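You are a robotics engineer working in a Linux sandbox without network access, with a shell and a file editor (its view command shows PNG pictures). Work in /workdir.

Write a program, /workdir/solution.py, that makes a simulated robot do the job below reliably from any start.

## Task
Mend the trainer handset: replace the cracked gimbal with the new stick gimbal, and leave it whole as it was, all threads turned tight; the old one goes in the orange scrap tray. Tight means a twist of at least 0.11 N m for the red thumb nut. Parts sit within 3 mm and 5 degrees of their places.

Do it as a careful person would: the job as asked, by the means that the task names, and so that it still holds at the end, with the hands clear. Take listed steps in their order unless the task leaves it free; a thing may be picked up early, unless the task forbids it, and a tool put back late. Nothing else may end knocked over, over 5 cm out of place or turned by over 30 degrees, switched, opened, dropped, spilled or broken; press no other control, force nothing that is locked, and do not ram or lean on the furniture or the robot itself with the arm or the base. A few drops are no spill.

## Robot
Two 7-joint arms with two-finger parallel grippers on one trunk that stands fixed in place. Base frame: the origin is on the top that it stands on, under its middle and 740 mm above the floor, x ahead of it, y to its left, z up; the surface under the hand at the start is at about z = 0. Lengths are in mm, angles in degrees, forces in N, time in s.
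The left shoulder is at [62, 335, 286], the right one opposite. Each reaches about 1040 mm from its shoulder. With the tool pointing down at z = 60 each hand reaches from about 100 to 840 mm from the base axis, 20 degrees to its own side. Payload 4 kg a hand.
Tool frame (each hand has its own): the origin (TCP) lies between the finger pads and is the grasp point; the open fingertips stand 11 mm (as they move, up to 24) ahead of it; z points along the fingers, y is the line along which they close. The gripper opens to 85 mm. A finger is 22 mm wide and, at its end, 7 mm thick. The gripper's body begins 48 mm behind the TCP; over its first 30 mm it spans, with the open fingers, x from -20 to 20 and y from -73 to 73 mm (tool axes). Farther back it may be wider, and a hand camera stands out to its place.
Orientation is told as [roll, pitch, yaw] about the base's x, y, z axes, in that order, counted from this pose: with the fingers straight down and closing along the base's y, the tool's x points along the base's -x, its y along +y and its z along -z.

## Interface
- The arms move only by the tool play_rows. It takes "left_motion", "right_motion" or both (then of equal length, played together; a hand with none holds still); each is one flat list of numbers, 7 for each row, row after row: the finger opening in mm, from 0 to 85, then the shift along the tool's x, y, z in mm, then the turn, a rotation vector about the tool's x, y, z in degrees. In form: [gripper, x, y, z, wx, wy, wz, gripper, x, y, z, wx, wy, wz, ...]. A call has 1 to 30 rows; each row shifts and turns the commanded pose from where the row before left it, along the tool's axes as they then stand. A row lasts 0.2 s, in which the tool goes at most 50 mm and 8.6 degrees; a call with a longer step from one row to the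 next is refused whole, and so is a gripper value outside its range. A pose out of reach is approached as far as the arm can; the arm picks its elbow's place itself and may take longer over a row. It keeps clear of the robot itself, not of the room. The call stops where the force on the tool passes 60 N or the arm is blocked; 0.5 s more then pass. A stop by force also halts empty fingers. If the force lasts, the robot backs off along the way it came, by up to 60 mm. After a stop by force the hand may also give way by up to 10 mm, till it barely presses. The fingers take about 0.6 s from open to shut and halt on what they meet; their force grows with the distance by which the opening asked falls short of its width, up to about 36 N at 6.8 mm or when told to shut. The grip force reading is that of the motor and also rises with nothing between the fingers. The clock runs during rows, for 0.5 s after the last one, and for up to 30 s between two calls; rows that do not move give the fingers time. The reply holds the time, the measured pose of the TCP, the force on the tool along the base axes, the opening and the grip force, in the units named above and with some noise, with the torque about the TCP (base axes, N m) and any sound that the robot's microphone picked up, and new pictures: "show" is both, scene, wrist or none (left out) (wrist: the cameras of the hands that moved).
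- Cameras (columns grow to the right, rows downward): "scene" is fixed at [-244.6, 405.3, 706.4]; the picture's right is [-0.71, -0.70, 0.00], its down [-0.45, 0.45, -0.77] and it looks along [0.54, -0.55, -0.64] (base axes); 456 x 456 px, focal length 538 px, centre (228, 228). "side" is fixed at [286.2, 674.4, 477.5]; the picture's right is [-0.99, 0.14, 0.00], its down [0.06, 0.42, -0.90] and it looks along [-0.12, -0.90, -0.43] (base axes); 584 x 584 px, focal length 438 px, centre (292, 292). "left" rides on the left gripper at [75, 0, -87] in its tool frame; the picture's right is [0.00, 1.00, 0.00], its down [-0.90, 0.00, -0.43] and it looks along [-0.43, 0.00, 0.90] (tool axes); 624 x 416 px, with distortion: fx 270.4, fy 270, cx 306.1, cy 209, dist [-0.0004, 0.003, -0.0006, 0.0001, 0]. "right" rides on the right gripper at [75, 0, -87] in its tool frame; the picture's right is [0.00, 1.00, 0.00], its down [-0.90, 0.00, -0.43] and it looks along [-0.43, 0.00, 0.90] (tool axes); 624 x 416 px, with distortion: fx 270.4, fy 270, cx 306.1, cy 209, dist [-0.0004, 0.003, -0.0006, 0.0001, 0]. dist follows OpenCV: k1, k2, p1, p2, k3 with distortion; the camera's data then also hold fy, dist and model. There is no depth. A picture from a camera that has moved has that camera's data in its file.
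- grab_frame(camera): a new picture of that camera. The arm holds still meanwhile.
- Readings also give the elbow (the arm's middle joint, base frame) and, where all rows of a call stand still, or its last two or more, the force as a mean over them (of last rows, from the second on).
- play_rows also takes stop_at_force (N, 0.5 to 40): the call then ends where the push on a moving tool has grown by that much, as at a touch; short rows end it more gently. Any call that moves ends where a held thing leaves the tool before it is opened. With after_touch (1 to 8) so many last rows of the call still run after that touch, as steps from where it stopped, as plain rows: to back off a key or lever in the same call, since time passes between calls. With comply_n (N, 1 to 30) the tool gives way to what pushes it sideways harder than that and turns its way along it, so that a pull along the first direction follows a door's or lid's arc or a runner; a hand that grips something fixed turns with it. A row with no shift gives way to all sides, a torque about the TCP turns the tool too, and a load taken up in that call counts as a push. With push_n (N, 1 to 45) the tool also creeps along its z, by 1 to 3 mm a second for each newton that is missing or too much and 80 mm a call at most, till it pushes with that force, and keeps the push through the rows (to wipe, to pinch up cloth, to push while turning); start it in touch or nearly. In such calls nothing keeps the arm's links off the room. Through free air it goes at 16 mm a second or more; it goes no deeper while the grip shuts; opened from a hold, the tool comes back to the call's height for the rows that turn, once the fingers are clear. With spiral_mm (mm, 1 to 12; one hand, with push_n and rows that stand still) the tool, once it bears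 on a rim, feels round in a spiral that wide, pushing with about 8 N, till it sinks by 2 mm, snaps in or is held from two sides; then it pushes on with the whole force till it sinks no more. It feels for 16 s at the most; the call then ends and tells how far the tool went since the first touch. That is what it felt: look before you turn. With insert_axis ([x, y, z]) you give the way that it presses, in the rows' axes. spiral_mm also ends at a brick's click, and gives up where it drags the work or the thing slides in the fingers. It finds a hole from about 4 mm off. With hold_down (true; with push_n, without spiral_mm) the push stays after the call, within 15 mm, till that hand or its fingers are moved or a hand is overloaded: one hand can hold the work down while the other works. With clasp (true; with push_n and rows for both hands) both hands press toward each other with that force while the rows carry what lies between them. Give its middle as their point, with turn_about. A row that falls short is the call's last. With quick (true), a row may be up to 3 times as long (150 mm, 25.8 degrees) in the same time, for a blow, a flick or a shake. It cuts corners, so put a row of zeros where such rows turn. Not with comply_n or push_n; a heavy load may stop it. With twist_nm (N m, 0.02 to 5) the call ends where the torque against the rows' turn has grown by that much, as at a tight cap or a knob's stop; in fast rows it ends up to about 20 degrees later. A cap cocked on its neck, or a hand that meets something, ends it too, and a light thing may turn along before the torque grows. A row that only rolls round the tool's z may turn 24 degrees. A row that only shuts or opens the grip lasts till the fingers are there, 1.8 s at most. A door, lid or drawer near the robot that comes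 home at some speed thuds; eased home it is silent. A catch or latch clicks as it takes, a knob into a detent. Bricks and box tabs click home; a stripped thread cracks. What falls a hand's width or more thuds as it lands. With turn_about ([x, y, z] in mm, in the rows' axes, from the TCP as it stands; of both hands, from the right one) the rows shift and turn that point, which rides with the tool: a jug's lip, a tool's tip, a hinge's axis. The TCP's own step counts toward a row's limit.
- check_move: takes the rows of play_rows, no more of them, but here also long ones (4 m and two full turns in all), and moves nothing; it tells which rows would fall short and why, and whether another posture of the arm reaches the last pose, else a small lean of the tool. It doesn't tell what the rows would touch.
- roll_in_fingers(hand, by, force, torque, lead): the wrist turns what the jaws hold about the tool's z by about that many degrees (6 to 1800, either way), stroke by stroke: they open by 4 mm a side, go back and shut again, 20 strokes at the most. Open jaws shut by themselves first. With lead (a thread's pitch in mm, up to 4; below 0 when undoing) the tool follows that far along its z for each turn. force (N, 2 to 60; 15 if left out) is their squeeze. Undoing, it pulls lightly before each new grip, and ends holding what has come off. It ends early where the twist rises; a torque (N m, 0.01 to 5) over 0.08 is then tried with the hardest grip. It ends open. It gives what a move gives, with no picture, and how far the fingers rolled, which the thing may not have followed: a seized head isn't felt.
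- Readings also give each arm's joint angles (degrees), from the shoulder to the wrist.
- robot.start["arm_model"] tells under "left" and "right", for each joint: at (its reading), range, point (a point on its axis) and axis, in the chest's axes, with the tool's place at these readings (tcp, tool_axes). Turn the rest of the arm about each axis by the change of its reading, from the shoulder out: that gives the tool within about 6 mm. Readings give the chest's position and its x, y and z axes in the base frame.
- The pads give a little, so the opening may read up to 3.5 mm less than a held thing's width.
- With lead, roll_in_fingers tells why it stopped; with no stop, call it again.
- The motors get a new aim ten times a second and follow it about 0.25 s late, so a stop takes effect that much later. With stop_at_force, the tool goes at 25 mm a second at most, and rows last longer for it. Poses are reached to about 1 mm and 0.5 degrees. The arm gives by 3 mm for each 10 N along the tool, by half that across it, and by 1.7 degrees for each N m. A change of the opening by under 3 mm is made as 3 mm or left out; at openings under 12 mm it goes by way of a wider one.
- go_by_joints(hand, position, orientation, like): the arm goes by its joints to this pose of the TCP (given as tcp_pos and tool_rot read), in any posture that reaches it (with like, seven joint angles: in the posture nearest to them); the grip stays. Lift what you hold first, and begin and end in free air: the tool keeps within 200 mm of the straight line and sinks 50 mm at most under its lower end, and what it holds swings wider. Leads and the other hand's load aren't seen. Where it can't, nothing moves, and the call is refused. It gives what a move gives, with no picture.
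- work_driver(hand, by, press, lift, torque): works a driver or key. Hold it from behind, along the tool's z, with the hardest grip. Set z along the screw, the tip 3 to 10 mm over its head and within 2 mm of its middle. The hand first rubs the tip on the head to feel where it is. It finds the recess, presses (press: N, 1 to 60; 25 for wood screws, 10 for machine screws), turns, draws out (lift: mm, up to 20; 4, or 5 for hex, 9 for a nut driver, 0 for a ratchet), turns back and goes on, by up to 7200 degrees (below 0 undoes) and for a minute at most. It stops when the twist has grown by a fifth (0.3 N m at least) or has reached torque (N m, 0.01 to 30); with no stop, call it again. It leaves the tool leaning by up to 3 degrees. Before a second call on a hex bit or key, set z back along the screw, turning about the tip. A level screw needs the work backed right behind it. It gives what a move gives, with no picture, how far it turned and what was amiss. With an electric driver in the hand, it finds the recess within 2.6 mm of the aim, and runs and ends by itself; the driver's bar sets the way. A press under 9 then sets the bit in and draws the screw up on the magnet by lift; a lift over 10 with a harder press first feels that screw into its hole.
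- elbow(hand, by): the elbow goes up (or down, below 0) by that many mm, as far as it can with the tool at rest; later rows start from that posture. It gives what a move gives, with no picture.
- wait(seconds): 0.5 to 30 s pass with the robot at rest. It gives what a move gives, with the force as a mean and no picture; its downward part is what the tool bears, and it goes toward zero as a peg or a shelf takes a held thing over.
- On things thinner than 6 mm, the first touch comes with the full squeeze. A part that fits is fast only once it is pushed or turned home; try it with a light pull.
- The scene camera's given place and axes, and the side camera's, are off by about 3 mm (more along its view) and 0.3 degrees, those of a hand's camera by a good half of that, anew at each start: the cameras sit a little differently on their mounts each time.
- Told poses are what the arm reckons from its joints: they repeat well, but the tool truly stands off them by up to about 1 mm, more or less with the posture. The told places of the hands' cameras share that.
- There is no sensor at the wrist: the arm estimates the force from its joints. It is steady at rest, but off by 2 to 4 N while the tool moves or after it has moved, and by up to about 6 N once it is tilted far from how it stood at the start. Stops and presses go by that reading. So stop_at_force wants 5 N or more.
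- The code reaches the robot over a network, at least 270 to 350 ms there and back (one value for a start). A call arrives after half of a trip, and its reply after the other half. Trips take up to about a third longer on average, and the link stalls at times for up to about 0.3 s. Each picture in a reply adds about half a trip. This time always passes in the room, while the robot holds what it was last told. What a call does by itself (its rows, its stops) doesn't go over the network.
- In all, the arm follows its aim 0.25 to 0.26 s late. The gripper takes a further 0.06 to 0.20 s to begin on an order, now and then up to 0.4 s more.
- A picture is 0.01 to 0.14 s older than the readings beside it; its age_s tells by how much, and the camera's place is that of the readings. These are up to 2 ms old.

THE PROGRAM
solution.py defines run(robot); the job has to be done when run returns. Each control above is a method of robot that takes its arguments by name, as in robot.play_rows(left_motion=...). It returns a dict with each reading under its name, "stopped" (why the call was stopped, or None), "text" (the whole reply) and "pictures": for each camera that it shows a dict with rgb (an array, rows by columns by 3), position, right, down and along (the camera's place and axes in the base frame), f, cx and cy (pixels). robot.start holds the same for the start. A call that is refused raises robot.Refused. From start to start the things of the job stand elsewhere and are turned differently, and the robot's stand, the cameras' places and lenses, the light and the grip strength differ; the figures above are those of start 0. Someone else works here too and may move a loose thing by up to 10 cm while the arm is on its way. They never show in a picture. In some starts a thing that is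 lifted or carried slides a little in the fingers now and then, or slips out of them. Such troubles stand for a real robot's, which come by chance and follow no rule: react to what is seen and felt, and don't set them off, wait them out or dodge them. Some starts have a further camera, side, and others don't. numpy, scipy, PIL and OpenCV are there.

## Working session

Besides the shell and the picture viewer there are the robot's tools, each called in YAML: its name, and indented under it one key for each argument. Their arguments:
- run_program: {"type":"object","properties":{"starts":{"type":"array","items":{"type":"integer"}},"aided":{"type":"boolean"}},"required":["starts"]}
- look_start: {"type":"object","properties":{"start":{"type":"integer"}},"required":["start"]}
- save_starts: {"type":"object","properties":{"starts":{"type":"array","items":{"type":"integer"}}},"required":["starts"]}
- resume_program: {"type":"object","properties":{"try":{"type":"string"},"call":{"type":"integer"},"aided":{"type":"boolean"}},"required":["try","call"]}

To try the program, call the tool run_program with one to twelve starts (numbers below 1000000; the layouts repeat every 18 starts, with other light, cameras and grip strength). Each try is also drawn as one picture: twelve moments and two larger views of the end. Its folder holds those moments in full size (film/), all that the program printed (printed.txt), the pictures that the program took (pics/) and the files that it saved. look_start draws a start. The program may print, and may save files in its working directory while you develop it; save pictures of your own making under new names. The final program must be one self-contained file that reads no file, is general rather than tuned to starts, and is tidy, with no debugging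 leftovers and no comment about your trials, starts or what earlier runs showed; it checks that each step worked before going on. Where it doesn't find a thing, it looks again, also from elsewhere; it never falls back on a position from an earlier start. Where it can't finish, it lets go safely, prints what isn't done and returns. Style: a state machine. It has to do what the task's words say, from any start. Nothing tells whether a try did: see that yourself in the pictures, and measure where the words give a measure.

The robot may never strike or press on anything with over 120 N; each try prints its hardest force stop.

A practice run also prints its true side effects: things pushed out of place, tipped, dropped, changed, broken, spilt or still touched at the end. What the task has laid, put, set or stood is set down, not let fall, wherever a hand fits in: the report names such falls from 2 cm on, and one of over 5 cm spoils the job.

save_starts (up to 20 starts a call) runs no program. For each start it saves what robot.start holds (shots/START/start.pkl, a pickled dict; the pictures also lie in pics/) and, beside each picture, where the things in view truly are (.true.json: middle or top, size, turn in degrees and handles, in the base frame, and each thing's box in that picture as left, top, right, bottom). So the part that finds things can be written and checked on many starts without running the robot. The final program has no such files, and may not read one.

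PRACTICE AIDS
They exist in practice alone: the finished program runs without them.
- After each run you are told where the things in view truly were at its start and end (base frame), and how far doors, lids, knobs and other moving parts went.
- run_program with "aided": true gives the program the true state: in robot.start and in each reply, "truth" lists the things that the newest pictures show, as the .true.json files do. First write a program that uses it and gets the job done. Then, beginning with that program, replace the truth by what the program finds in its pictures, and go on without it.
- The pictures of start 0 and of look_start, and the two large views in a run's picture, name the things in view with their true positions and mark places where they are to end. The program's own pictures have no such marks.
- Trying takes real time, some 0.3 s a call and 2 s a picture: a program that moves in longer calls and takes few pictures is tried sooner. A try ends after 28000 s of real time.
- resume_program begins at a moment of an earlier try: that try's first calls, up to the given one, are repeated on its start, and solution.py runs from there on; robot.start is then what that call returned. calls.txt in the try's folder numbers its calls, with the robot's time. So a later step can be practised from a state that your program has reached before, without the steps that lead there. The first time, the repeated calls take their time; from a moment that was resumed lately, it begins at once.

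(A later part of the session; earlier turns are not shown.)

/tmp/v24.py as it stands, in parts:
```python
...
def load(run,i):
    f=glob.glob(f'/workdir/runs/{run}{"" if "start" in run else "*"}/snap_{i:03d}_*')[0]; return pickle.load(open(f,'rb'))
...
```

```bash
cd /workdir && python dev/t_plan.py 0 2 6 12 2>&1 | cut -c1-400; grep -c "dev shim" solution.py; tail -5 solution.py; cp solution.py old/solution_032.py
```

```text
0 w[6. 9.] MORE6 main right w9 y0 vp4424 0/140 c68(r23 e200)@[324. -20.] 0/140 c89(r24 e220)@[ 381. -109.] | face r c72 lean0 [295. 175.](r39 e220) | crac r c31 lean0 [ 334. -306.](r103 e245) | new  r c95 lean10 [145.  70.](r128 e165) | new  r c46 lean0 [ 292. -110.](r120 e180) | face r c23 lean0 [256. -79.](r39 e220) 28s
2 w[inf inf] | hand r c46 lean0 [257. 285.](r34 e195) MORE5 main right w18 y0 vp4440 0/140 c89(r17 e120)@[-168.   33.] 0/140 c87(r23 e140)@[-344.  259.] | face r c78 lean0 [235.  25.](r46 e205) | crac r c200 lean0 [115. 145.](r143 e220) | crac l c117 lean10 [ 45. 528.](r62 e140) | new  l c202 lean30 [ 85. 145.](r80 e255) | new  r c78 lean0 [223. 318.](r143 e265) | face r c28 lean0 [257. 285.](r46 
6 w[inf inf] | hand r c63 lean10 [ 313. -485.](r98 e122) MORE4 main right w29 y0 vp4404 0/100 c47(r161 e143)@[175. -91.] 0/130 c74(r121 e160)@[ 277. -117.] | face r c69 lean0 [ 415. -695.](r60 e132) | crac r c22 lean0 [ 483. -365.](r65 e174) | new  r c26 lean0 [ 358. -473.](r28 e230) | face r c25 lean0 [ 313. -485.](r60 e118) 14s
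12 w[19.  5.] MORE5 main left w19 y0 vp4444 0/140 c67(r105 e165)@[190.  59.] 0/140 c68(r62 e230)@[-381.  210.] | face l c74 lean0 [355. 385.](r113 e188) | crac l c25 lean0 [ 151. -131.](r153 e175) | new  l c165 lean30 [265. 550.](r68 e165) | new  l c41 lean0 [268. 102.](r123 e190) | face l c28 lean0 [278. 148.](r113 e200) 32s
0
            raise Setback("a thumb nut does not sit on the faceplate")


def run(robot):
    Job(robot).run()
```

run_program:
  starts: [61,62,63,64,65,66,67,68,69,70,71,74]
  aided: false

```text
start 61: the program ran to its end; ended at 1121 s after 654 calls; force stops 0; side effects: none; picture: runs/032_start61/film.png
truly, at the start (base frame, mm): blue handset body middle [209.0, 5.0, 27.0], turned -38.0 degrees; stick gimbal middle [163.0, 24.0, 40.0], turned -38.0 degrees; stick gimbal middle [258.0, 288.0, 26.0], turned 158.0 degrees; handset faceplate middle [200.0, -5.0, 48.0], turned -38.0 degrees; red thumb nut middle [169.0, -45.0, 48.0], turned -38.0 degrees; red thumb nut middle [232.0, 35.0, 48.0], turned -38.0 degrees; cracked gimbal middle [237.0, -34.0, 40.0], turned -38.0 degrees; orange scrap tray top [295.0, -251.0, 4.0], turned 128.0 degrees; leaflet middle [553.0, 75.0, 133.0], turned -96.0 degrees; orange scrap tray middle [295.0, -251.0, 15.0], turned -52.0 degrees
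truly, at the end (base frame, mm): blue handset body middle [230.0, 17.0, 27.0], turned -35.0 degrees; stick gimbal middle [184.0, 32.0, 40.0], turned -35.0 degrees; stick gimbal middle [260.0, -21.0, 40.0], turned 55.0 degrees; handset faceplate middle [222.0, 5.0, 48.0], turned -35.0 degrees; red thumb nut middle [192.0, -36.0, 48.0], turned 73.0 degrees; red thumb nut middle [251.0, 47.0, 48.0], turned 45.0 degrees; cracked gimbal middle [294.0, -250.0, 30.0], turned -52.0 degrees; orange scrap tray top [295.0, -251.0, 4.0], turned 128.0 degrees
The handset is mended.

start 62: the program ran to its end; ended at 1175 s after 724 calls; force stops 0; side effects: none; picture: runs/032_start62/film.png
truly, at the start (base frame, mm): blue handset body middle [290.0, 80.0, 27.0], turned -120.0 degrees; stick gimbal middle [302.0, 127.0, 40.0], turned -120.0 degrees; stick gimbal middle [247.0, 243.0, 26.0], turned 105.0 degrees; handset faceplate middle [278.0, 87.0, 48.0], turned -120.0 degrees; red thumb nut middle [234.0, 112.0, 48.0], turned -120.0 degrees; red thumb nut middle [322.0, 61.0, 48.0], turned -120.0 degrees; cracked gimbal middle [255.0, 46.0, 40.0], turned -120.0 degrees; orange scrap tray top [250.0, -173.0, 4.0], turned 118.0 degrees; leaflet middle [578.0, 70.0, 133.0], turned -91.0 degrees; orange scrap tray middle [250.0, -173.0, 15.0], turned -62.0 degrees
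truly, at the end (base frame, mm): blue handset body middle [290.0, 78.0, 27.0], turned -121.0 degrees; stick gimbal middle [302.0, 125.0, 40.0], turned -121.0 degrees; stick gimbal middle [255.0, 44.0, 40.0], turned 59.0 degrees; handset faceplate middle [278.0, 85.0, 48.0], turned -120.0 degrees; red thumb nut middle [235.0, 110.0, 48.0], turned 42.0 degrees; red thumb nut middle [323.0, 59.0, 48.0], turned -1.0 degrees; cracked gimbal middle [252.0, -172.0, 30.0], turned -151.0 degrees; orange scrap tray top [250.0, -173.0, 4.0], turned 118.0 degrees
The handset is mended.

start 63: the program ran to its end; ended at 1213 s after 708 calls; force stops 0; side effects: none; picture: runs/032_start63/film.png
truly, at the start (base frame, mm): blue handset body middle [328.0, 126.0, 27.0], turned -97.0 degrees; stick gimbal middle [320.0, 174.0, 40.0], turned -97.0 degrees; stick gimbal middle [135.0, -22.0, 26.0], turned -58.0 degrees; handset faceplate middle [315.0, 127.0, 48.0], turned -97.0 degrees; red thumb nut middle [264.0, 134.0, 48.0], turned -97.0 degrees; red thumb nut middle [365.0, 121.0, 48.0], turned -97.0 degrees; cracked gimbal middle [309.0, 81.0, 40.0], turned -97.0 degrees; orange scrap tray top [220.0, -147.0, 4.0], turned 86.0 degrees; leaflet middle [543.0, 191.0, 133.0], turned -91.0 degrees; orange scrap tray middle [220.0, -147.0, 15.0], turned -94.0 degrees
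truly, at the end (base frame, mm): blue handset body middle [328.0, 127.0, 27.0], turned -97.0 degrees; stick gimbal middle [320.0, 175.0, 40.0], turned -97.0 degrees; stick gimbal middle [309.0, 82.0, 40.0], turned -7.0 degrees; handset faceplate middle [314.0, 128.0, 48.0], turned -97.0 degrees; red thumb nut middle [264.0, 135.0, 48.0], turned 13.0 degrees; red thumb nut middle [365.0, 122.0, 48.0], turned 34.0 degrees; cracked gimbal middle [220.0, -147.0, 30.0], turned -94.0 degrees; orange scrap tray top [220.0, -147.0, 4.0], turned 86.0 degrees
FIT_NEW: the new gimbal has slid in the fingers
FIT_PLATE: the faceplate has moved
The handset is mended.

start 64: the program ran to its end; ended at 1170 s after 655 calls; force stops 0; side effects: none; picture: runs/032_start64/film.png
truly, at the start (base frame, mm): blue handset body middle [283.0, -60.0, 27.0], turned -129.0 degrees; stick gimbal middle [302.0, -15.0, 40.0], turned -129.0 degrees; stick gimbal middle [177.0, 120.0, 26.0], turned 65.0 degrees; handset faceplate middle [272.0, -52.0, 48.0], turned -129.0 degrees; red thumb nut middle [233.0, -20.0, 48.0], turned -129.0 degrees; red thumb nut middle [312.0, -84.0, 48.0], turned -129.0 degrees; cracked gimbal middle [243.0, -88.0, 40.0], turned -129.0 degrees; orange scrap tray top [252.0, -329.0, 4.0], turned 99.0 degrees; leaflet middle [548.0, -85.0, 133.0], turned -87.0 degrees; orange scrap tray middle [252.0, -329.0, 15.0], turned -81.0 degrees
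truly, at the end (base frame, mm): blue handset body middle [283.0, -62.0, 27.0], turned -129.0 degrees; stick gimbal middle [301.0, -16.0, 40.0], turned -129.0 degrees; stick gimbal middle [243.0, -90.0, 40.0], turned 51.0 degrees; handset faceplate middle [272.0, -53.0, 48.0], turned -129.0 degrees; red thumb nut middle [233.0, -21.0, 48.0], turned 0.0 degrees; red thumb nut middle [312.0, -85.0, 48.0], turned -27.0 degrees; cracked gimbal middle [252.0, -329.0, 30.0], turned -126.0 degrees; orange scrap tray top [252.0, -329.0, 4.0], turned 99.0 degrees
The handset is mended.

start 65: the program ran to its end; ended at 1295 s after 756 calls; force stops 0; side effects: none; picture: runs/032_start65/film.png
truly, at the start (base frame, mm): blue handset body middle [226.0, -146.0, 27.0], turned -82.0 degrees; stick gimbal middle [206.0, -102.0, 40.0], turned -82.0 degrees; stick gimbal middle [236.0, 53.0, 26.0], turned 85.0 degrees; handset faceplate middle [213.0, -148.0, 48.0], turned -82.0 degrees; red thumb nut middle [162.0, -156.0, 48.0], turned -82.0 degrees; red thumb nut middle [263.0, -141.0, 48.0], turned -82.0 degrees; cracked gimbal middle [219.0, -195.0, 40.0], turned -82.0 degrees; orange scrap tray top [342.0, -347.0, 4.0], turned 67.0 degrees; leaflet middle [549.0, 60.0, 133.0], turned -107.0 degrees; orange scrap tray middle [342.0, -347.0, 15.0], turned -113.0 degrees
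truly, at the end (base frame, mm): blue handset body middle [228.0, -145.0, 27.0], turned -82.0 degrees; stick gimbal middle [208.0, -100.0, 40.0], turned -82.0 degrees; stick gimbal middle [221.0, -193.0, 40.0], turned 98.0 degrees; handset faceplate middle [214.0, -147.0, 48.0], turned -82.0 degrees; red thumb nut middle [164.0, -154.0, 48.0], turned -128.0 degrees; red thumb nut middle [265.0, -140.0, 48.0], turned 33.0 degrees; cracked gimbal middle [343.0, -347.0, 30.0], turned -112.0 degrees; orange scrap tray top [342.0, -347.0, 4.0], turned 67.0 degrees
FIT_NEW: the new gimbal has slid in the fingers
The handset is mended.

start 66: the program ran to its end; ended at 1228 s after 707 calls; force stops 0; side effects: none; picture: runs/032_start66/film.png
truly, at the start (base frame, mm): blue handset body middle [289.0, 145.0, 27.0], turned -102.0 degrees; stick gimbal middle [286.0, 194.0, 40.0], turned -102.0 degrees; stick gimbal middle [166.0, 389.0, 26.0], turned 142.0 degrees; handset faceplate middle [276.0, 148.0, 48.0], turned -102.0 degrees; red thumb nut middle [226.0, 159.0, 48.0], turned -102.0 degrees; red thumb nut middle [326.0, 137.0, 48.0], turned -102.0 degrees; cracked gimbal middle [266.0, 102.0, 40.0], turned -102.0 degrees; orange scrap tray top [151.0, -130.0, 4.0], turned 97.0 degrees; leaflet middle [549.0, -20.0, 133.0], turned -103.0 degrees; orange scrap tray middle [151.0, -130.0, 15.0], turned -83.0 degrees
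truly, at the end (base frame, mm): blue handset body middle [290.0, 148.0, 27.0], turned -102.0 degrees; stick gimbal middle [287.0, 197.0, 40.0], turned -102.0 degrees; stick gimbal middle [267.0, 105.0, 40.0], turned -12.0 degrees; handset faceplate middle [277.0, 151.0, 48.0], turned -102.0 degrees; red thumb nut middle [227.0, 161.0, 48.0], turned 27.0 degrees; red thumb nut middle [327.0, 140.0, 48.0], turned 70.0 degrees; cracked gimbal middle [152.0, -129.0, 30.0], turned -128.0 degrees; orange scrap tray top [151.0, -130.0, 4.0], turned 97.0 degrees
FIT_NEW: the new gimbal has slid in the fingers
The handset is mended.

start 67: the program ran to its end; ended at 1234 s after 716 calls; force stops 0; side effects: none; picture: runs/032_start67/film.png
truly, at the start (base frame, mm): blue handset body middle [315.0, 60.0, 27.0], turned -73.0 degrees; stick gimbal middle [288.0, 101.0, 40.0], turned -73.0 degrees; stick gimbal middle [382.0, 284.0, 26.0], turned -69.0 degrees; handset faceplate middle [302.0, 56.0, 48.0], turned -73.0 degrees; red thumb nut middle [253.0, 41.0, 48.0], turned -73.0 degrees; red thumb nut middle [351.0, 71.0, 48.0], turned -73.0 degrees; cracked gimbal middle [316.0, 11.0, 40.0], turned -73.0 degrees; leaflet middle [606.0, 61.0, 133.0], turned -94.0 degrees; orange scrap tray middle [186.0, -176.0, 15.0], turned -72.0 degrees
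truly, at the end (base frame, mm): blue handset body middle [315.0, 62.0, 27.0], turned -73.0 degrees; stick gimbal middle [289.0, 104.0, 40.0], turned -73.0 degrees; stick gimbal middle [316.0, 14.0, 40.0], turned -163.0 degrees; handset faceplate middle [302.0, 58.0, 48.0], turned -73.0 degrees; red thumb nut middle [253.0, 44.0, 48.0], turned 37.0 degrees; red thumb nut middle [351.0, 73.0, 48.0], turned 73.0 degrees; cracked gimbal middle [186.0, -176.0, 30.0], turned -72.0 degrees; orange scrap tray top [186.0, -176.0, 4.0], turned 108.0 degrees
FIT_PLATE: the faceplate has slid in the fingers
DO_UP_NUTS: the thumb nut has slid in the fingers
The handset is mended.

start 68: the program ran to its end; ended at 1243 s after 731 calls; force stops 0; side effects: none; picture: runs/032_start68/film.png
truly, at the start (base frame, mm): blue handset body middle [203.0, -40.0, 27.0], turned -112.0 degrees; stick gimbal middle [209.0, 9.0, 40.0], turned -112.0 degrees; stick gimbal middle [129.0, 195.0, 26.0], turned -117.0 degrees; handset faceplate middle [191.0, -34.0, 48.0], turned -112.0 degrees; red thumb nut middle [144.0, -15.0, 48.0], turned -112.0 degrees; red thumb nut middle [238.0, -54.0, 48.0], turned -112.0 degrees; cracked gimbal middle [173.0, -78.0, 40.0], turned -112.0 degrees; orange scrap tray top [374.0, -312.0, 4.0], turned 84.0 degrees; leaflet middle [480.0, 11.0, 133.0], turned -86.0 degrees; orange scrap tray middle [374.0, -312.0, 15.0], turned -96.0 degrees
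truly, at the end (base frame, mm): blue handset body middle [225.0, -45.0, 27.0], turned -130.0 degrees; stick gimbal middle [244.0, 0.0, 40.0], turned -129.0 degrees; stick gimbal middle [184.0, -73.0, 40.0], turned -39.0 degrees; handset faceplate middle [215.0, -36.0, 48.0], turned -129.0 degrees; red thumb nut middle [175.0, -4.0, 48.0], turned 40.0 degrees; red thumb nut middle [253.0, -69.0, 48.0], turned 14.0 degrees; cracked gimbal middle [376.0, -312.0, 30.0], turned 174.0 degrees; orange scrap tray top [374.0, -312.0, 4.0], turned 84.0 degrees
FIT_PLATE: the faceplate has moved
The handset is mended.

start 69: the program ran to its end; ended at 1187 s after 715 calls; force stops 0; side effects: none; picture: runs/032_start69/film.png
truly, at the start (base frame, mm): blue handset body middle [211.0, -28.0, 27.0], turned -68.0 degrees; stick gimbal middle [180.0, 11.0, 40.0], turned -68.0 degrees; stick gimbal middle [439.0, 9.0, 26.0], turned -71.0 degrees; handset faceplate middle [198.0, -33.0, 48.0], turned -68.0 degrees; red thumb nut middle [151.0, -52.0, 48.0], turned -68.0 degrees; red thumb nut middle [245.0, -14.0, 48.0], turned -68.0 degrees; cracked gimbal middle [216.0, -76.0, 40.0], turned -68.0 degrees; orange scrap tray top [409.0, -120.0, 4.0], turned 106.0 degrees; leaflet middle [594.0, 58.0, 133.0], turned -90.0 degrees; orange scrap tray middle [409.0, -120.0, 15.0], turned -74.0 degrees
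truly, at the end (base frame, mm): blue handset body middle [208.0, -27.0, 27.0], turned -85.0 degrees; stick gimbal middle [190.0, 18.0, 40.0], turned -85.0 degrees; stick gimbal middle [198.0, -75.0, 40.0], turned 5.0 degrees; handset faceplate middle [194.0, -28.0, 48.0], turned -85.0 degrees; red thumb nut middle [144.0, -32.0, 48.0], turned 83.0 degrees; red thumb nut middle [246.0, -24.0, 48.0], turned 81.0 degrees; cracked gimbal middle [409.0, -121.0, 30.0], turned -29.0 degrees; orange scrap tray top [409.0, -121.0, 4.0], turned 106.0 degrees
FIT_NEW: the new gimbal has slid in the fingers
FIT_PLATE: the faceplate has slid in the fingers
The handset is mended.

start 70: the program ran to its end; ended at 1275 s after 741 calls; force stops 0; side effects: none; picture: runs/032_start70/film.png
truly, at the start (base frame, mm): blue handset body middle [232.0, 16.0, 27.0], turned 24.0 degrees; stick gimbal middle [194.0, -15.0, 40.0], turned 24.0 degrees; stick gimbal middle [85.0, 154.0, 26.0], turned 55.0 degrees; handset faceplate middle [237.0, 4.0, 48.0], turned 24.0 degrees; red thumb nut middle [257.0, -43.0, 48.0], turned 24.0 degrees; red thumb nut middle [217.0, 51.0, 48.0], turned 24.0 degrees; cracked gimbal middle [280.0, 23.0, 40.0], turned 24.0 degrees; orange scrap tray top [255.0, 336.0, 4.0], turned -141.0 degrees; orange scrap tray middle [255.0, 336.0, 15.0], turned 39.0 degrees
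truly, at the end (base frame, mm): blue handset body middle [230.0, 18.0, 27.0], turned 24.0 degrees; stick gimbal middle [193.0, -14.0, 40.0], turned 24.0 degrees; stick gimbal middle [278.0, 25.0, 40.0], turned 114.0 degrees; handset faceplate middle [235.0, 6.0, 48.0], turned 24.0 degrees; red thumb nut middle [256.0, -41.0, 48.0], turned 173.0 degrees; red thumb nut middle [215.0, 52.0, 48.0], turned -97.0 degrees; cracked gimbal middle [255.0, 336.0, 30.0], turned 39.0 degrees; orange scrap tray top [255.0, 336.0, 4.0], turned -141.0 degrees
FIT_NEW: the new gimbal does not go in
The handset is mended.

start 71: the program ran to its end; ended at 1352 s after 737 calls; force stops 0; side effects: none; picture: runs/032_start71/film.png
truly, at the start (base frame, mm): blue handset body middle [200.0, -56.0, 27.0], turned -35.0 degrees; stick gimbal middle [154.0, -40.0, 40.0], turned -35.0 degrees; stick gimbal middle [253.0, 187.0, 26.0], turned 141.0 degrees; handset faceplate middle [192.0, -67.0, 48.0], turned -35.0 degrees; red thumb nut middle [163.0, -109.0, 48.0], turned -35.0 degrees; red thumb nut middle [221.0, -26.0, 48.0], turned -35.0 degrees; cracked gimbal middle [231.0, -94.0, 40.0], turned -35.0 degrees; orange scrap tray top [297.0, -273.0, 4.0], turned 53.0 degrees; leaflet middle [498.0, 121.0, 133.0], turned -93.0 degrees; orange scrap tray middle [297.0, -273.0, 15.0], turned -127.0 degrees
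truly, at the end (base frame, mm): blue handset body middle [196.0, -54.0, 27.0], turned -43.0 degrees; stick gimbal middle [153.0, -33.0, 40.0], turned -42.0 degrees; stick gimbal middle [221.0, -96.0, 40.0], turned 137.0 degrees; handset faceplate middle [187.0, -64.0, 48.0], turned -42.0 degrees; red thumb nut middle [153.0, -102.0, 48.0], turned 120.0 degrees; red thumb nut middle [222.0, -27.0, 48.0], turned 95.0 degrees; cracked gimbal middle [301.0, -278.0, 30.0], turned -85.0 degrees; orange scrap tray top [302.0, -277.0, 4.0], turned 50.0 degrees
LIFT_PLATE: something has slipped out of the right hand
FIT_PLATE: the faceplate has slid in the fingers
The handset is mended.

start 74: the program ran to its end; ended at 1310 s after 755 calls; force stops 0; side effects: none; picture: runs/032_start74/film.png
truly, at the start (base frame, mm): blue handset body middle [266.0, 287.0, 27.0], turned 136.0 degrees; stick gimbal middle [309.0, 264.0, 40.0], turned 136.0 degrees; stick gimbal middle [25.0, 217.0, 26.0], turned -86.0 degrees; handset faceplate middle [275.0, 296.0, 48.0], turned 136.0 degrees; red thumb nut middle [310.0, 333.0, 48.0], turned 136.0 degrees; red thumb nut middle [240.0, 260.0, 48.0], turned 136.0 degrees; cracked gimbal middle [241.0, 329.0, 40.0], turned 136.0 degrees; orange scrap tray top [43.0, 521.0, 4.0], turned -73.0 degrees
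truly, at the end (base frame, mm): blue handset body middle [265.0, 288.0, 27.0], turned 136.0 degrees; stick gimbal middle [308.0, 265.0, 40.0], turned 136.0 degrees; stick gimbal middle [241.0, 330.0, 40.0], turned -43.0 degrees; handset faceplate middle [275.0, 298.0, 48.0], turned 136.0 degrees; red thumb nut middle [310.0, 334.0, 48.0], turned -123.0 degrees; red thumb nut middle [239.0, 261.0, 48.0], turned -112.0 degrees; cracked gimbal middle [42.0, 520.0, 30.0], turned 17.0 degrees; orange scrap tray top [43.0, 521.0, 4.0], turned -73.0 degrees
SCRAP_OLD: the scrap tray has moved
The handset is mended.
```

```bash
cd /workdir && cat dev/ends.py && python dev/ends.py 032 && ls runs/032_start70 runs/032_start70/film && wc -l runs/032_start70/calls.txt && head -5 runs/032_start70/calls.txt && ls runs/032_start70/pics | wc -l
```

```text
# first frame in red, last frame in green+blue: anything that has moved shows in colour
import cv2,glob,sys,numpy as np
ims=[]
for d in sorted(glob.glob(f'/workdir/runs/{sys.argv[1]}_*')):
    fs=sorted(glob.glob(d+'/film/*.png')); a,b=[cv2.imread(f,0) for f in (fs[0],fs[-1])]
    im=cv2.resize(np.dstack([b,b,a]),(330,330),interpolation=cv2.INTER_AREA); cv2.putText(im,d.split('start')[1],(3,16),0,.6,(0,255,255),2); ims.append(im)
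while len(ims)%4: ims.append(0*ims[0])
cv2.imwrite('/workdir/dev/b.png',np.vstack([np.hstack(ims[i:i+4]) for i in range(0,len(ims),4)]))
runs/032_start70:
calls.txt
film
film.png
pics
printed.txt
solution.py

runs/032_start70/film:
00_0s.png
01_59s.png
02_102s.png
03_156s.png
04_222s.png
05_315s.png
06_398s.png
07_555s.png
08_770s.png
09_952s.png
10_1114s.png
11_1275s.png
741 runs/032_start70/calls.txt
1 1.1 s play_rows
2 8.0 s go_by_joints
3 8.3 s grab_frame
4 11.6 s go_by_joints
5 11.9 s grab_frame
470
```

View /workdir/dev/b.png

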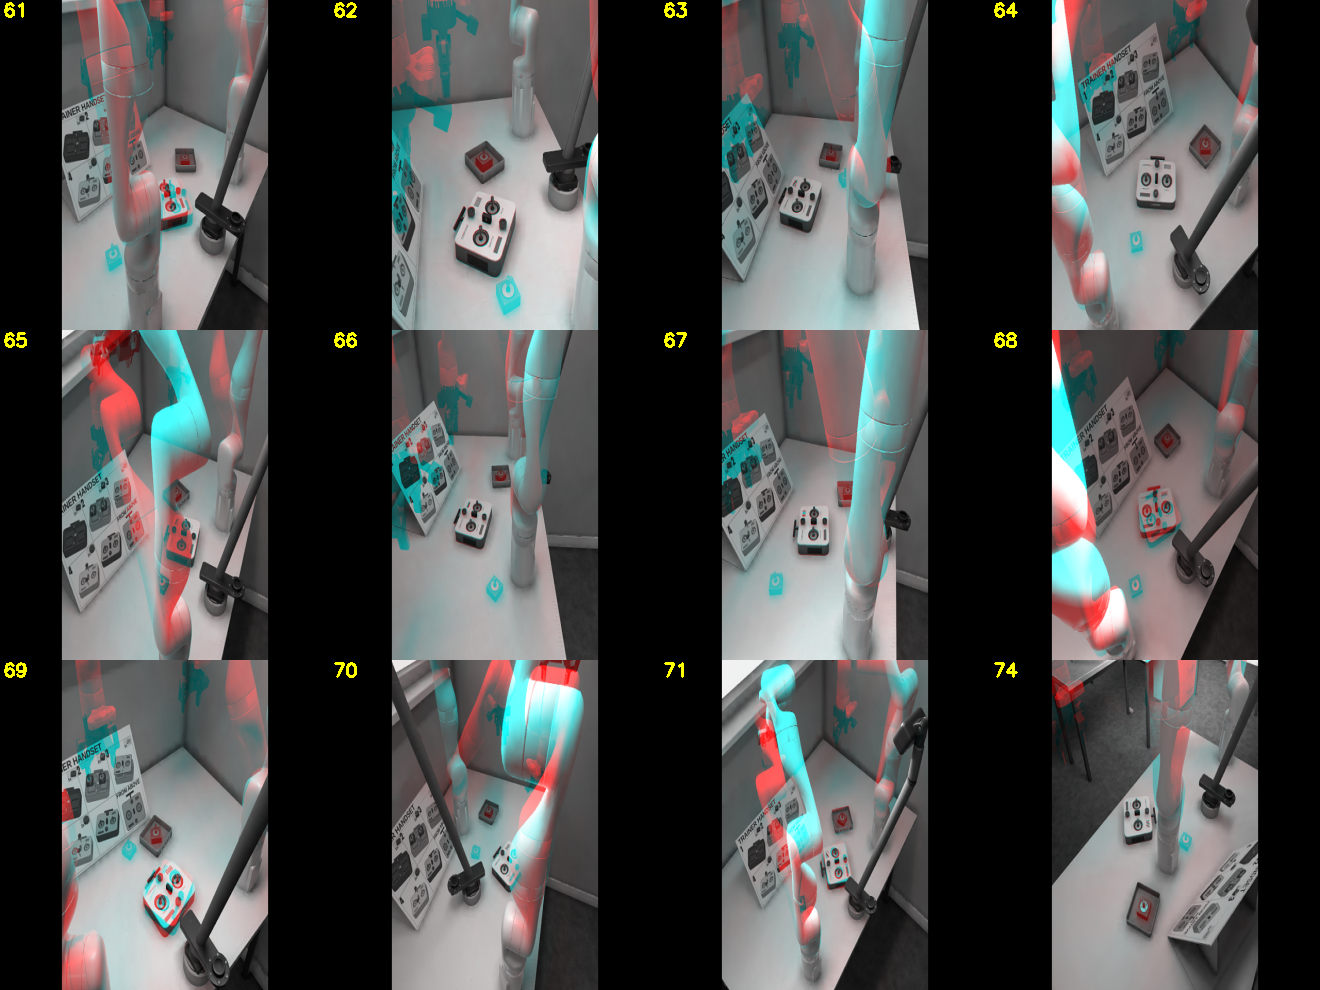

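```bash
cd /workdir && python - <<'E'
import re
L=[l.split() for l in open('runs/032_start70/calls.txt')]
# compress
out=[];
for l in L:
    if 380<float(l[1])<900: out.append(f"{l[0]}:{float(l[1]):.0f}{l[3][0]+l[3][1]}")
print(' '.join(out))
E
ls runs/032_start70/pics | sed -n '1,6p;200,260p' | tr '\n' ' '; cat dev/mont.py
```

```text
200:382pl 201:383pl 202:385pl 203:385gr 204:391pl 205:392pl 206:393gr 207:398pl 208:400pl 209:402pl 210:403pl 211:404gr 212:405pl 213:405gr 214:406pl 215:407gr 216:408pl 217:408gr 218:409pl 219:409gr 220:411pl 221:411gr 222:412pl 223:412gr 224:413pl 225:414gr 226:415pl 227:415gr 228:416pl 229:417gr 230:418pl 231:418gr 232:419pl 233:419gr 234:421pl 235:421gr 236:422pl 237:422gr 238:423pl 239:424gr 240:425pl 241:425gr 242:426pl 243:427gr 244:428pl 245:428gr 246:429pl 247:430gr 248:431pl 249:431gr 250:432pl 251:432gr 252:434pl 253:434gr 254:440pl 255:441pl 256:442pl 257:442gr 258:443pl 259:444gr 260:445pl 261:445gr 262:446pl 263:446gr 264:448pl 265:448gr 266:449pl 267:449gr 268:450pl 269:451gr 270:452pl 271:452gr 272:453pl 273:454gr 274:455pl 275:455gr 276:456pl 277:456gr 278:458pl 279:458gr 280:459pl 281:459gr 282:460pl 283:461gr 284:462pl 285:462gr 286:464pl 287:464gr 288:465gr 289:468pl 290:471pl 291:478pl 292:485pl 293:487pl 294:488pl 295:490pl 296:491pl 297:492gr 298:495go 299:496pl 300:496gr 301:500pl 302:500gr 303:501pl 304:503pl 305:504pl 306:505gr 307:507pl 308:511pl 309:514pl 310:516pl 311:517pl 312:519pl 313:519gr 314:527go 315:528pl 316:528gr 317:537go 318:541go 319:542pl 320:543gr 321:547pl 322:547gr 323:548pl 324:550pl 325:552pl 326:552gr 327:555pl 328:560pl 329:560gr 330:561pl 331:562gr 332:563pl 333:569pl 334:570pl 335:572pl 336:573pl 337:573gr 338:593go 339:598go 340:599pl 341:599gr 342:604pl 343:604gr 344:605pl 345:607pl 346:609pl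 347:609gr 348:610pl 349:617pl 350:620pl 351:621pl 352:622pl 353:624pl 354:625pl 355:625gr 356:630go 357:630pl 358:631gr 359:636pl 360:636gr 361:637pl 362:639pl 363:641pl 364:641gr 365:642pl 366:649pl 367:650pl 368:651gr 369:654pl 370:654gr 371:655pl 372:657pl 373:659pl 374:660pl 375:661pl 376:663pl 377:665pl 378:666pl 379:667pl 380:669pl 381:670pl 382:672pl 383:673pl 384:675pl 385:676pl 386:678pl 387:678pl 388:680pl 389:682pl 390:682pl 391:684pl 392:686pl 393:687pl 394:688pl 395:689pl 396:692pl 397:693pl 398:694pl 399:695pl 400:698pl 401:699pl 402:700pl 403:701pl 404:703pl 405:705pl 406:707pl 407:708pl 408:709pl 409:711pl 410:712pl 411:714pl 412:715pl 413:716pl 414:718pl 415:719pl 416:720pl 417:721pl 418:723pl 419:724pl 420:725pl 421:726pl 422:728pl 423:729pl 424:730pl 425:731pl 426:733pl 427:734pl 428:736pl 429:737pl 430:738pl 431:740pl 432:741pl 433:742pl 434:743pl 435:745pl 436:746pl 437:747pl 438:749pl 439:750pl 440:752pl 441:753pl 442:756pl 443:759pl 444:762pl 445:763pl 446:764pl 447:766pl 448:768pl 449:768gr 450:770go 451:771pl 452:772gr 453:776pl 454:776gr 455:778pl 456:780pl 457:781pl 458:782gr 459:783pl 460:786pl 461:786gr 462:789pl 463:789gr 464:790pl 465:794pl 466:795pl 467:796pl 468:798pl 469:798gr 470:804go 471:805pl 472:806gr 473:810pl 474:811gr 475:812pl 476:814pl 477:815pl 478:815gr 479:817pl 480:821pl 481:821gr 482:823pl 483:823gr 484:824pl 485:828pl 486:830pl 487:832pl 488:833pl 489:833gr 490:836go 491:837pl 492:837gr 493:842pl 494:843gr 495:844pl 496:846pl 497:847pl 498:847gr 499:849pl 500:852pl 501:852gr 502:854pl 503:854gr 504:855pl 505:857pl 506:860pl 507:862pl 508:863pl 509:864gr 510:868pl 511:869pl 512:875pl 513:876pl 514:876gr 515:882pl 516:883pl 517:890pl 518:891pl 519:891gr 520:897pl 521:898pl
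000_left.json 000_left.png 000_right.json 000_right.png 000_scene.json 000_scene.png 293_left.png 295_left.json 295_left.png 297_left.json 297_left.png 299_left.json 299_left.png 301_left.json 301_left.png 303_left.json 303_left.png 305_left.json 305_left.png 307_left.json 307_left.png 309_left.json 309_left.png 311_left.json 311_left.png 313_left.json 313_left.png 315_left.json 315_left.png 317_left.json 317_left.png 319_left.json 319_left.png 321_left.json 321_left.png 323_left.json 323_left.png 324_left.json 324_left.png 334_left.json 334_left.png 338_left.json 338_left.png 340_left.json 340_left.png 344_left.json 344_left.png 351_left.json 351_left.png 355_left.json 355_left.png 359_right.json 359_right.png 361_right.json 361_right.png 365_right.json 365_right.png 369_right.json 369_right.png 371_right.json 371_right.png 377_right.json 377_right.png 382_left.json 382_left.png 384_left.json 384_left.png import sys
from PIL import Image, ImageDraw
# usage: mont.py out cols scale files...
out,cols,sc=sys.argv[1],int(sys.argv[2]),float(sys.argv[3]); fs=sys.argv[4:]
ims=[Image.open(f).convert('RGB') for f in fs]
w=int(max(i.width for i in ims)*sc);h=int(max(i.height for i in ims)*sc)
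M=Image.new('RGB',(w*cols,h*((len(ims)+cols-1)//cols)))
for k,(i,f) in enumerate(zip(ims,fs)):
    j=i.resize((int(i.width*sc),int(i.height*sc)),Image.BICUBIC); ImageDraw.Draw(j).text((3,3),f[-34:],fill=(255,255,0))
    M.paste(j,((k%cols)*w,(k//cols)*h))
M.save(out)
```

View /workdir/runs/032_start71/film.png

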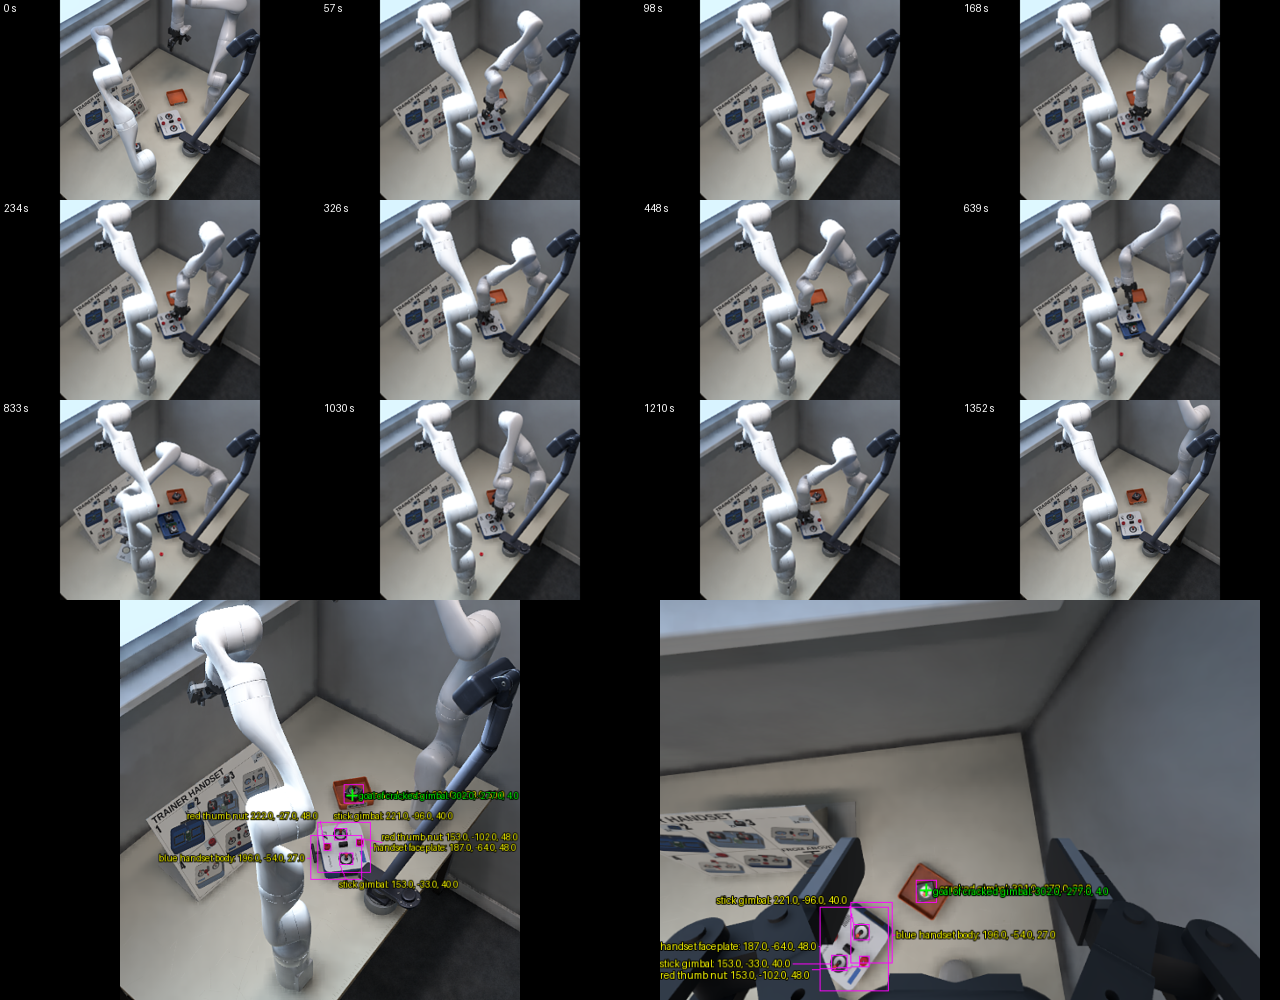

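```bash
cd /workdir && ls runs/032_start70/pics/*.png | sed 's/.*\///' | awk -F_ '$1>365 && $1<560' | tr '\n' ' '
```

```text
369_right.png 371_right.png 377_right.png 382_left.png 384_left.png 388_left.png 397_left.png 400_left.png 402_left.png 406_left.png 410_left.png 412_left.png 494_left.png 498_left.png 500_left.png 504_left.png 507_left.png 509_left.png 515_left.png 518_left.png 520_left.png 525_left.png 528_left.png 530_left.png 536_left.png 539_left.png 541_left.png 545_left.png 548_left.png 550_left.png 557_left.png 
```

```bash
cd /workdir/runs/032_start70/pics && python /workdir/dev/mont.py /workdir/dev/a.png 3 0.75 402_left.png 406_left.png 410_left.png 412_left.png 494_left.png 504_left.png 507_left.png 509_left.png 515_left.png && for i in 402 406 410 412 507 509 515; do python -c "
import json;d=json.load(open('${i}_left.json'));print($i,d['position'],d['along'],d['right'])"; done
```

```text
402 [238.0, 654.7, 143.2] [0.0735, -0.4237, -0.9028] [0.9835, 0.1809, -0.0048]
406 [237.5, 654.2, 121.4] [0.0709, -0.4238, -0.903] [0.9849, 0.173, -0.0038]
410 [349.1, 53.3, 189.0] [-0.3951, -0.1718, -0.9024] [0.4015, -0.9159, -0.0014]
412 [351.1, 53.7, 147.1] [-0.3951, -0.1717, -0.9024] [0.4022, -0.9156, -0.0019]
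507 [350.7, 54.1, 189.0] [-0.3937, -0.1715, -0.9031] [0.4026, -0.9154, -0.0017]
509 [352.7, 51.9, 146.5] [-0.3975, -0.163, -0.903] [0.3864, -0.9223, -0.0037]
515 [352.9, 53.0, 237.6] [-0.3983, -0.1673, -0.9018] [0.3861, -0.9225, 0.0007]
```

View /workdir/dev/a.png

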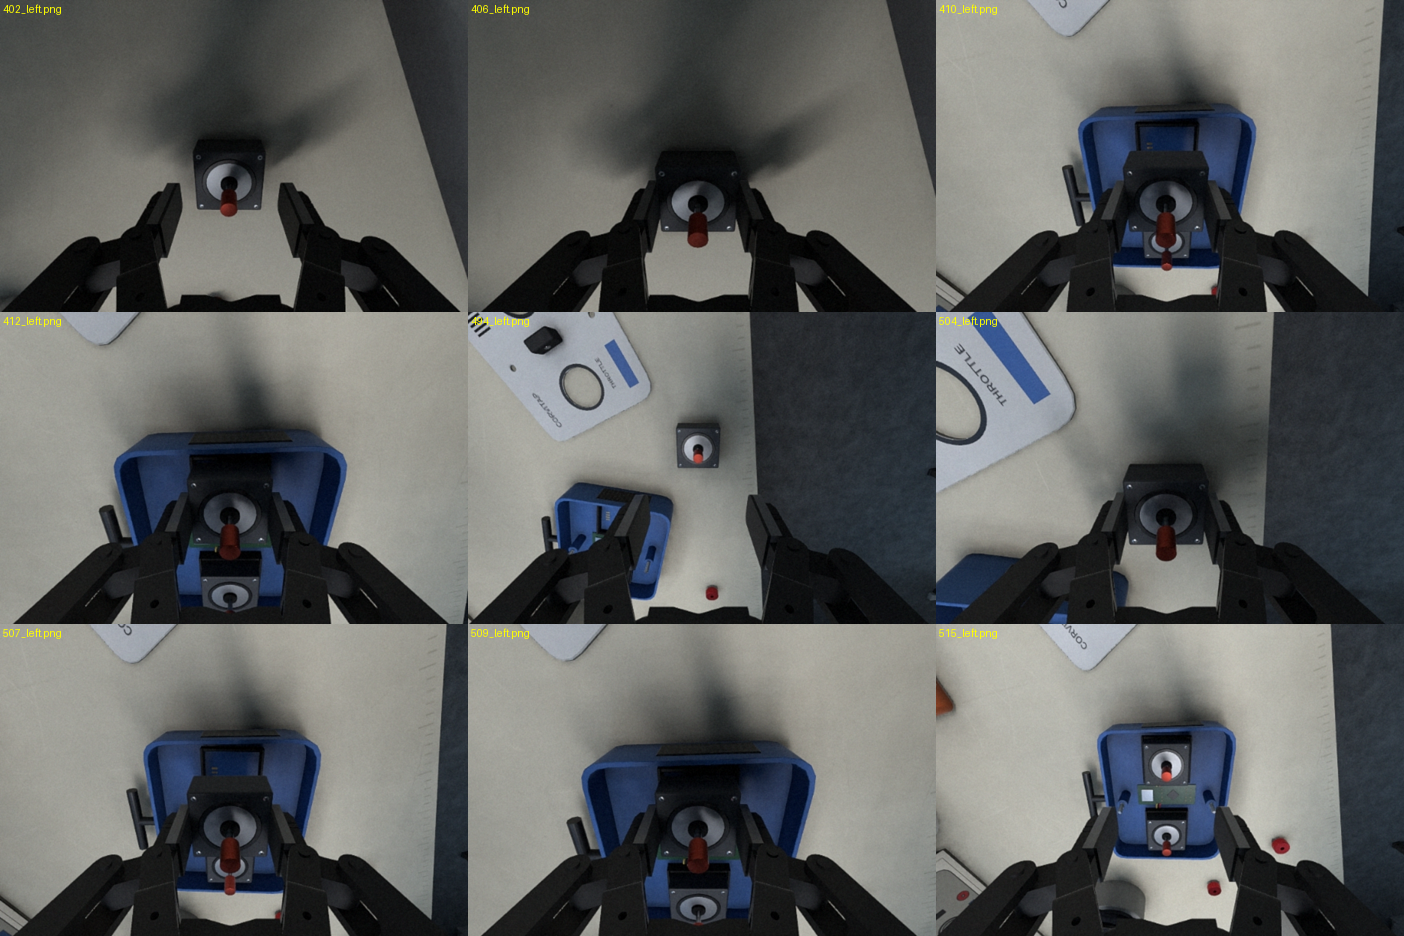

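```bash
cd /workdir && cat dev/v.py | head -40; ls runs/032_start70/pics/*.png | sed 's/.*\///' | head -24 | tr '\n' ' '; cat runs/032_start70/pics/412_left.json | head -c 700
```

```text
import glob, pickle, sys, json, time, os
exec(''.join(open(f).read() for f in sorted(glob.glob('/workdir/src/*.py'))))
np.set_printoptions(suppress=True,precision=2,linewidth=200)
def load(run,i):
    f=glob.glob(f'/workdir/runs/{run}{"" if "start" in run else "*"}/snap_{i:03d}_*')[0]; return pickle.load(open(f,'rb'))
def view_of(s,mount=np.zeros(6),h='left'): return View(s['pic'],s['state'][h+'_grip_width'],mount)
def pic_of(png):
    p=json.load(open(png[:-4]+'.json')); p['rgb']=cv2.imread(png)[...,::-1]; return p
def draw(view,items,scale=2,crop=None,gamma=0.75,text=None):
    im=(255*(view.image/255)**gamma); im[view.clear==0]=im[view.clear==0]*0.7+np.array([60,0,60])
    im=cv2.resize(im.clip(0,255).astype(np.uint8),None,fx=scale,fy=scale,interpolation=cv2.INTER_CUBIC)
    for shape,pose in items:
        m=match_edges(view,shape,pose,2)
        if not len(m.points): continue
        px=view.project(pose.at(m.points)); e=np.abs(np.sum((px-m.pixels)*m.normals,1))
        for p,f,d in zip(px,m.found,e):
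            cv2.circle(im,tuple(np.round(((p+.5)*scale-.5)*16).astype(int)),20,(0,255,0) if f and d<1 else (255,255,0) if f else (255,0,255),-1,cv2.LINE_AA,4)
    if crop is not None:
        l,t,r,b=[int(c*scale) for c in crop]; im=np.ascontiguousarray(im[max(t,0):b,max(l,0):r])
    if text: cv2.putText(im,text,(3,14),0,.5,(255,255,0),1,cv2.LINE_AA)
    return im
def sheet(ims,cols,out='/workdir/dev/a.png'):
    h=max(i.shape[0] for i in ims); w=max(i.shape[1] for i in ims); M=np.zeros((h*((len(ims)+cols-1)//cols),w*cols,3),np.uint8)
    for k,i in enumerate(ims): M[k//cols*h:k//cols*h+i.shape[0],k%cols*w:k%cols*w+i.shape[1]]=i
    cv2.imwrite(out,M[...,::-1])
TRUE={0:[(257,-80,-40),(85,73,155),(335,-306,-79),(543,10,-91)],1:[(193,-27,-91),(342,103,-85),(221,-295,-128),(594,-93,-97)],2:[(275,296,136),(25,217,-86),(43,521,-73),None],
3:[(191,167,-110),(148,345,12),(187,-194,-69),(531,208,-97)],4:[(186,36,-106),(262,230,-16),(190,-170,-60),(497,-7,-94)],5:[(276,11,-68),(120,96,-51),(317,-227,-93),(551,115,-86)],
6:[(228,-463,14),(235,-71,-62),(481,-368,-73),(479,-73,-50)],7:[(200,-5,-38),(258,288,158),(295,-251,-52),(553,75,-96)],8:[(278,87,-120),(247,243,105),(250,-173,-62),(578,70,-91)],
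9:[(315,127,-97),(135,-22,-58),(220,-147,-94),(543,191,-91)],10:[(272,-52,-129),(177,120,65),(252,-329,-81),(548,-85,-86)],11:[(213,-148,-82),(236,53,85),(342,-347,-113),(549,60,-107)],
12:[(276,148,-102),(166,389,142),(151,-130,-83),(549,-20,-103)],13:[(302,56,-73),(382,284,-69),(186,-176,-72),(606,62,-94)],14:[(191,-34,-112),(129,195,-117),(374,-312,-96),(480,11,-86)],
15:[(198,-33,-68),(439,9,-71),(409,-120,-74),(594,58,-90)],16:[(237,4,23),(85,154,54),(255,336,39),None],17:[(192,-67,-35),(253,187,141),(297,-273,-127),(498,121,-93)]}
def survey_views(n):
    d=glob.glob(f'/workdir/runs/01[23]_start{n}')[0]; out=[]
    for f in sorted(glob.glob(d+'/pics/*.png')):
        if '000_' in f and ('left' in f or 'right' in f) or ('scene' in f and '000_' not in f): continue
        v=View(pic_of(f),85); v.name=f.split('/')[-1][:-4]; out.append(v)
    return out
LAY=[0,1,2,3,22,5,6,7,8,9,10,11,12,13,14,15,16,17]
def logged(run,call):
    """(View without mask opening, hand pose, opening) of the look that was call number `call` in a logged try."""
000_left.png 000_right.png 000_scene.png 000_side.png 004_left.png 006_left.png 009_right.png 011_right.png 014_left.png 017_left.png 021_left.png 024_left.png 029_left.png 031_left.png 041_left.png 048_left.png 054_left.png 057_left.png 062_left.png 066_left.png 071_left.png 073_left.png 077_left.png 083_left.png {"position": [351.1, 53.7, 147.1], "right": [0.4022, -0.9156, -0.0019], "down": [-0.8259, -0.3636, 0.4309], "along": [-0.3951, -0.1717, -0.9024], "f": 270.4, "cx": 306.1, "cy": 209.0, "fy": 270.0, "dist": [-0.0004, 0.003, -0.0006, 0.0001, 0], "model": "radial", "age_s": 0.037}
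```

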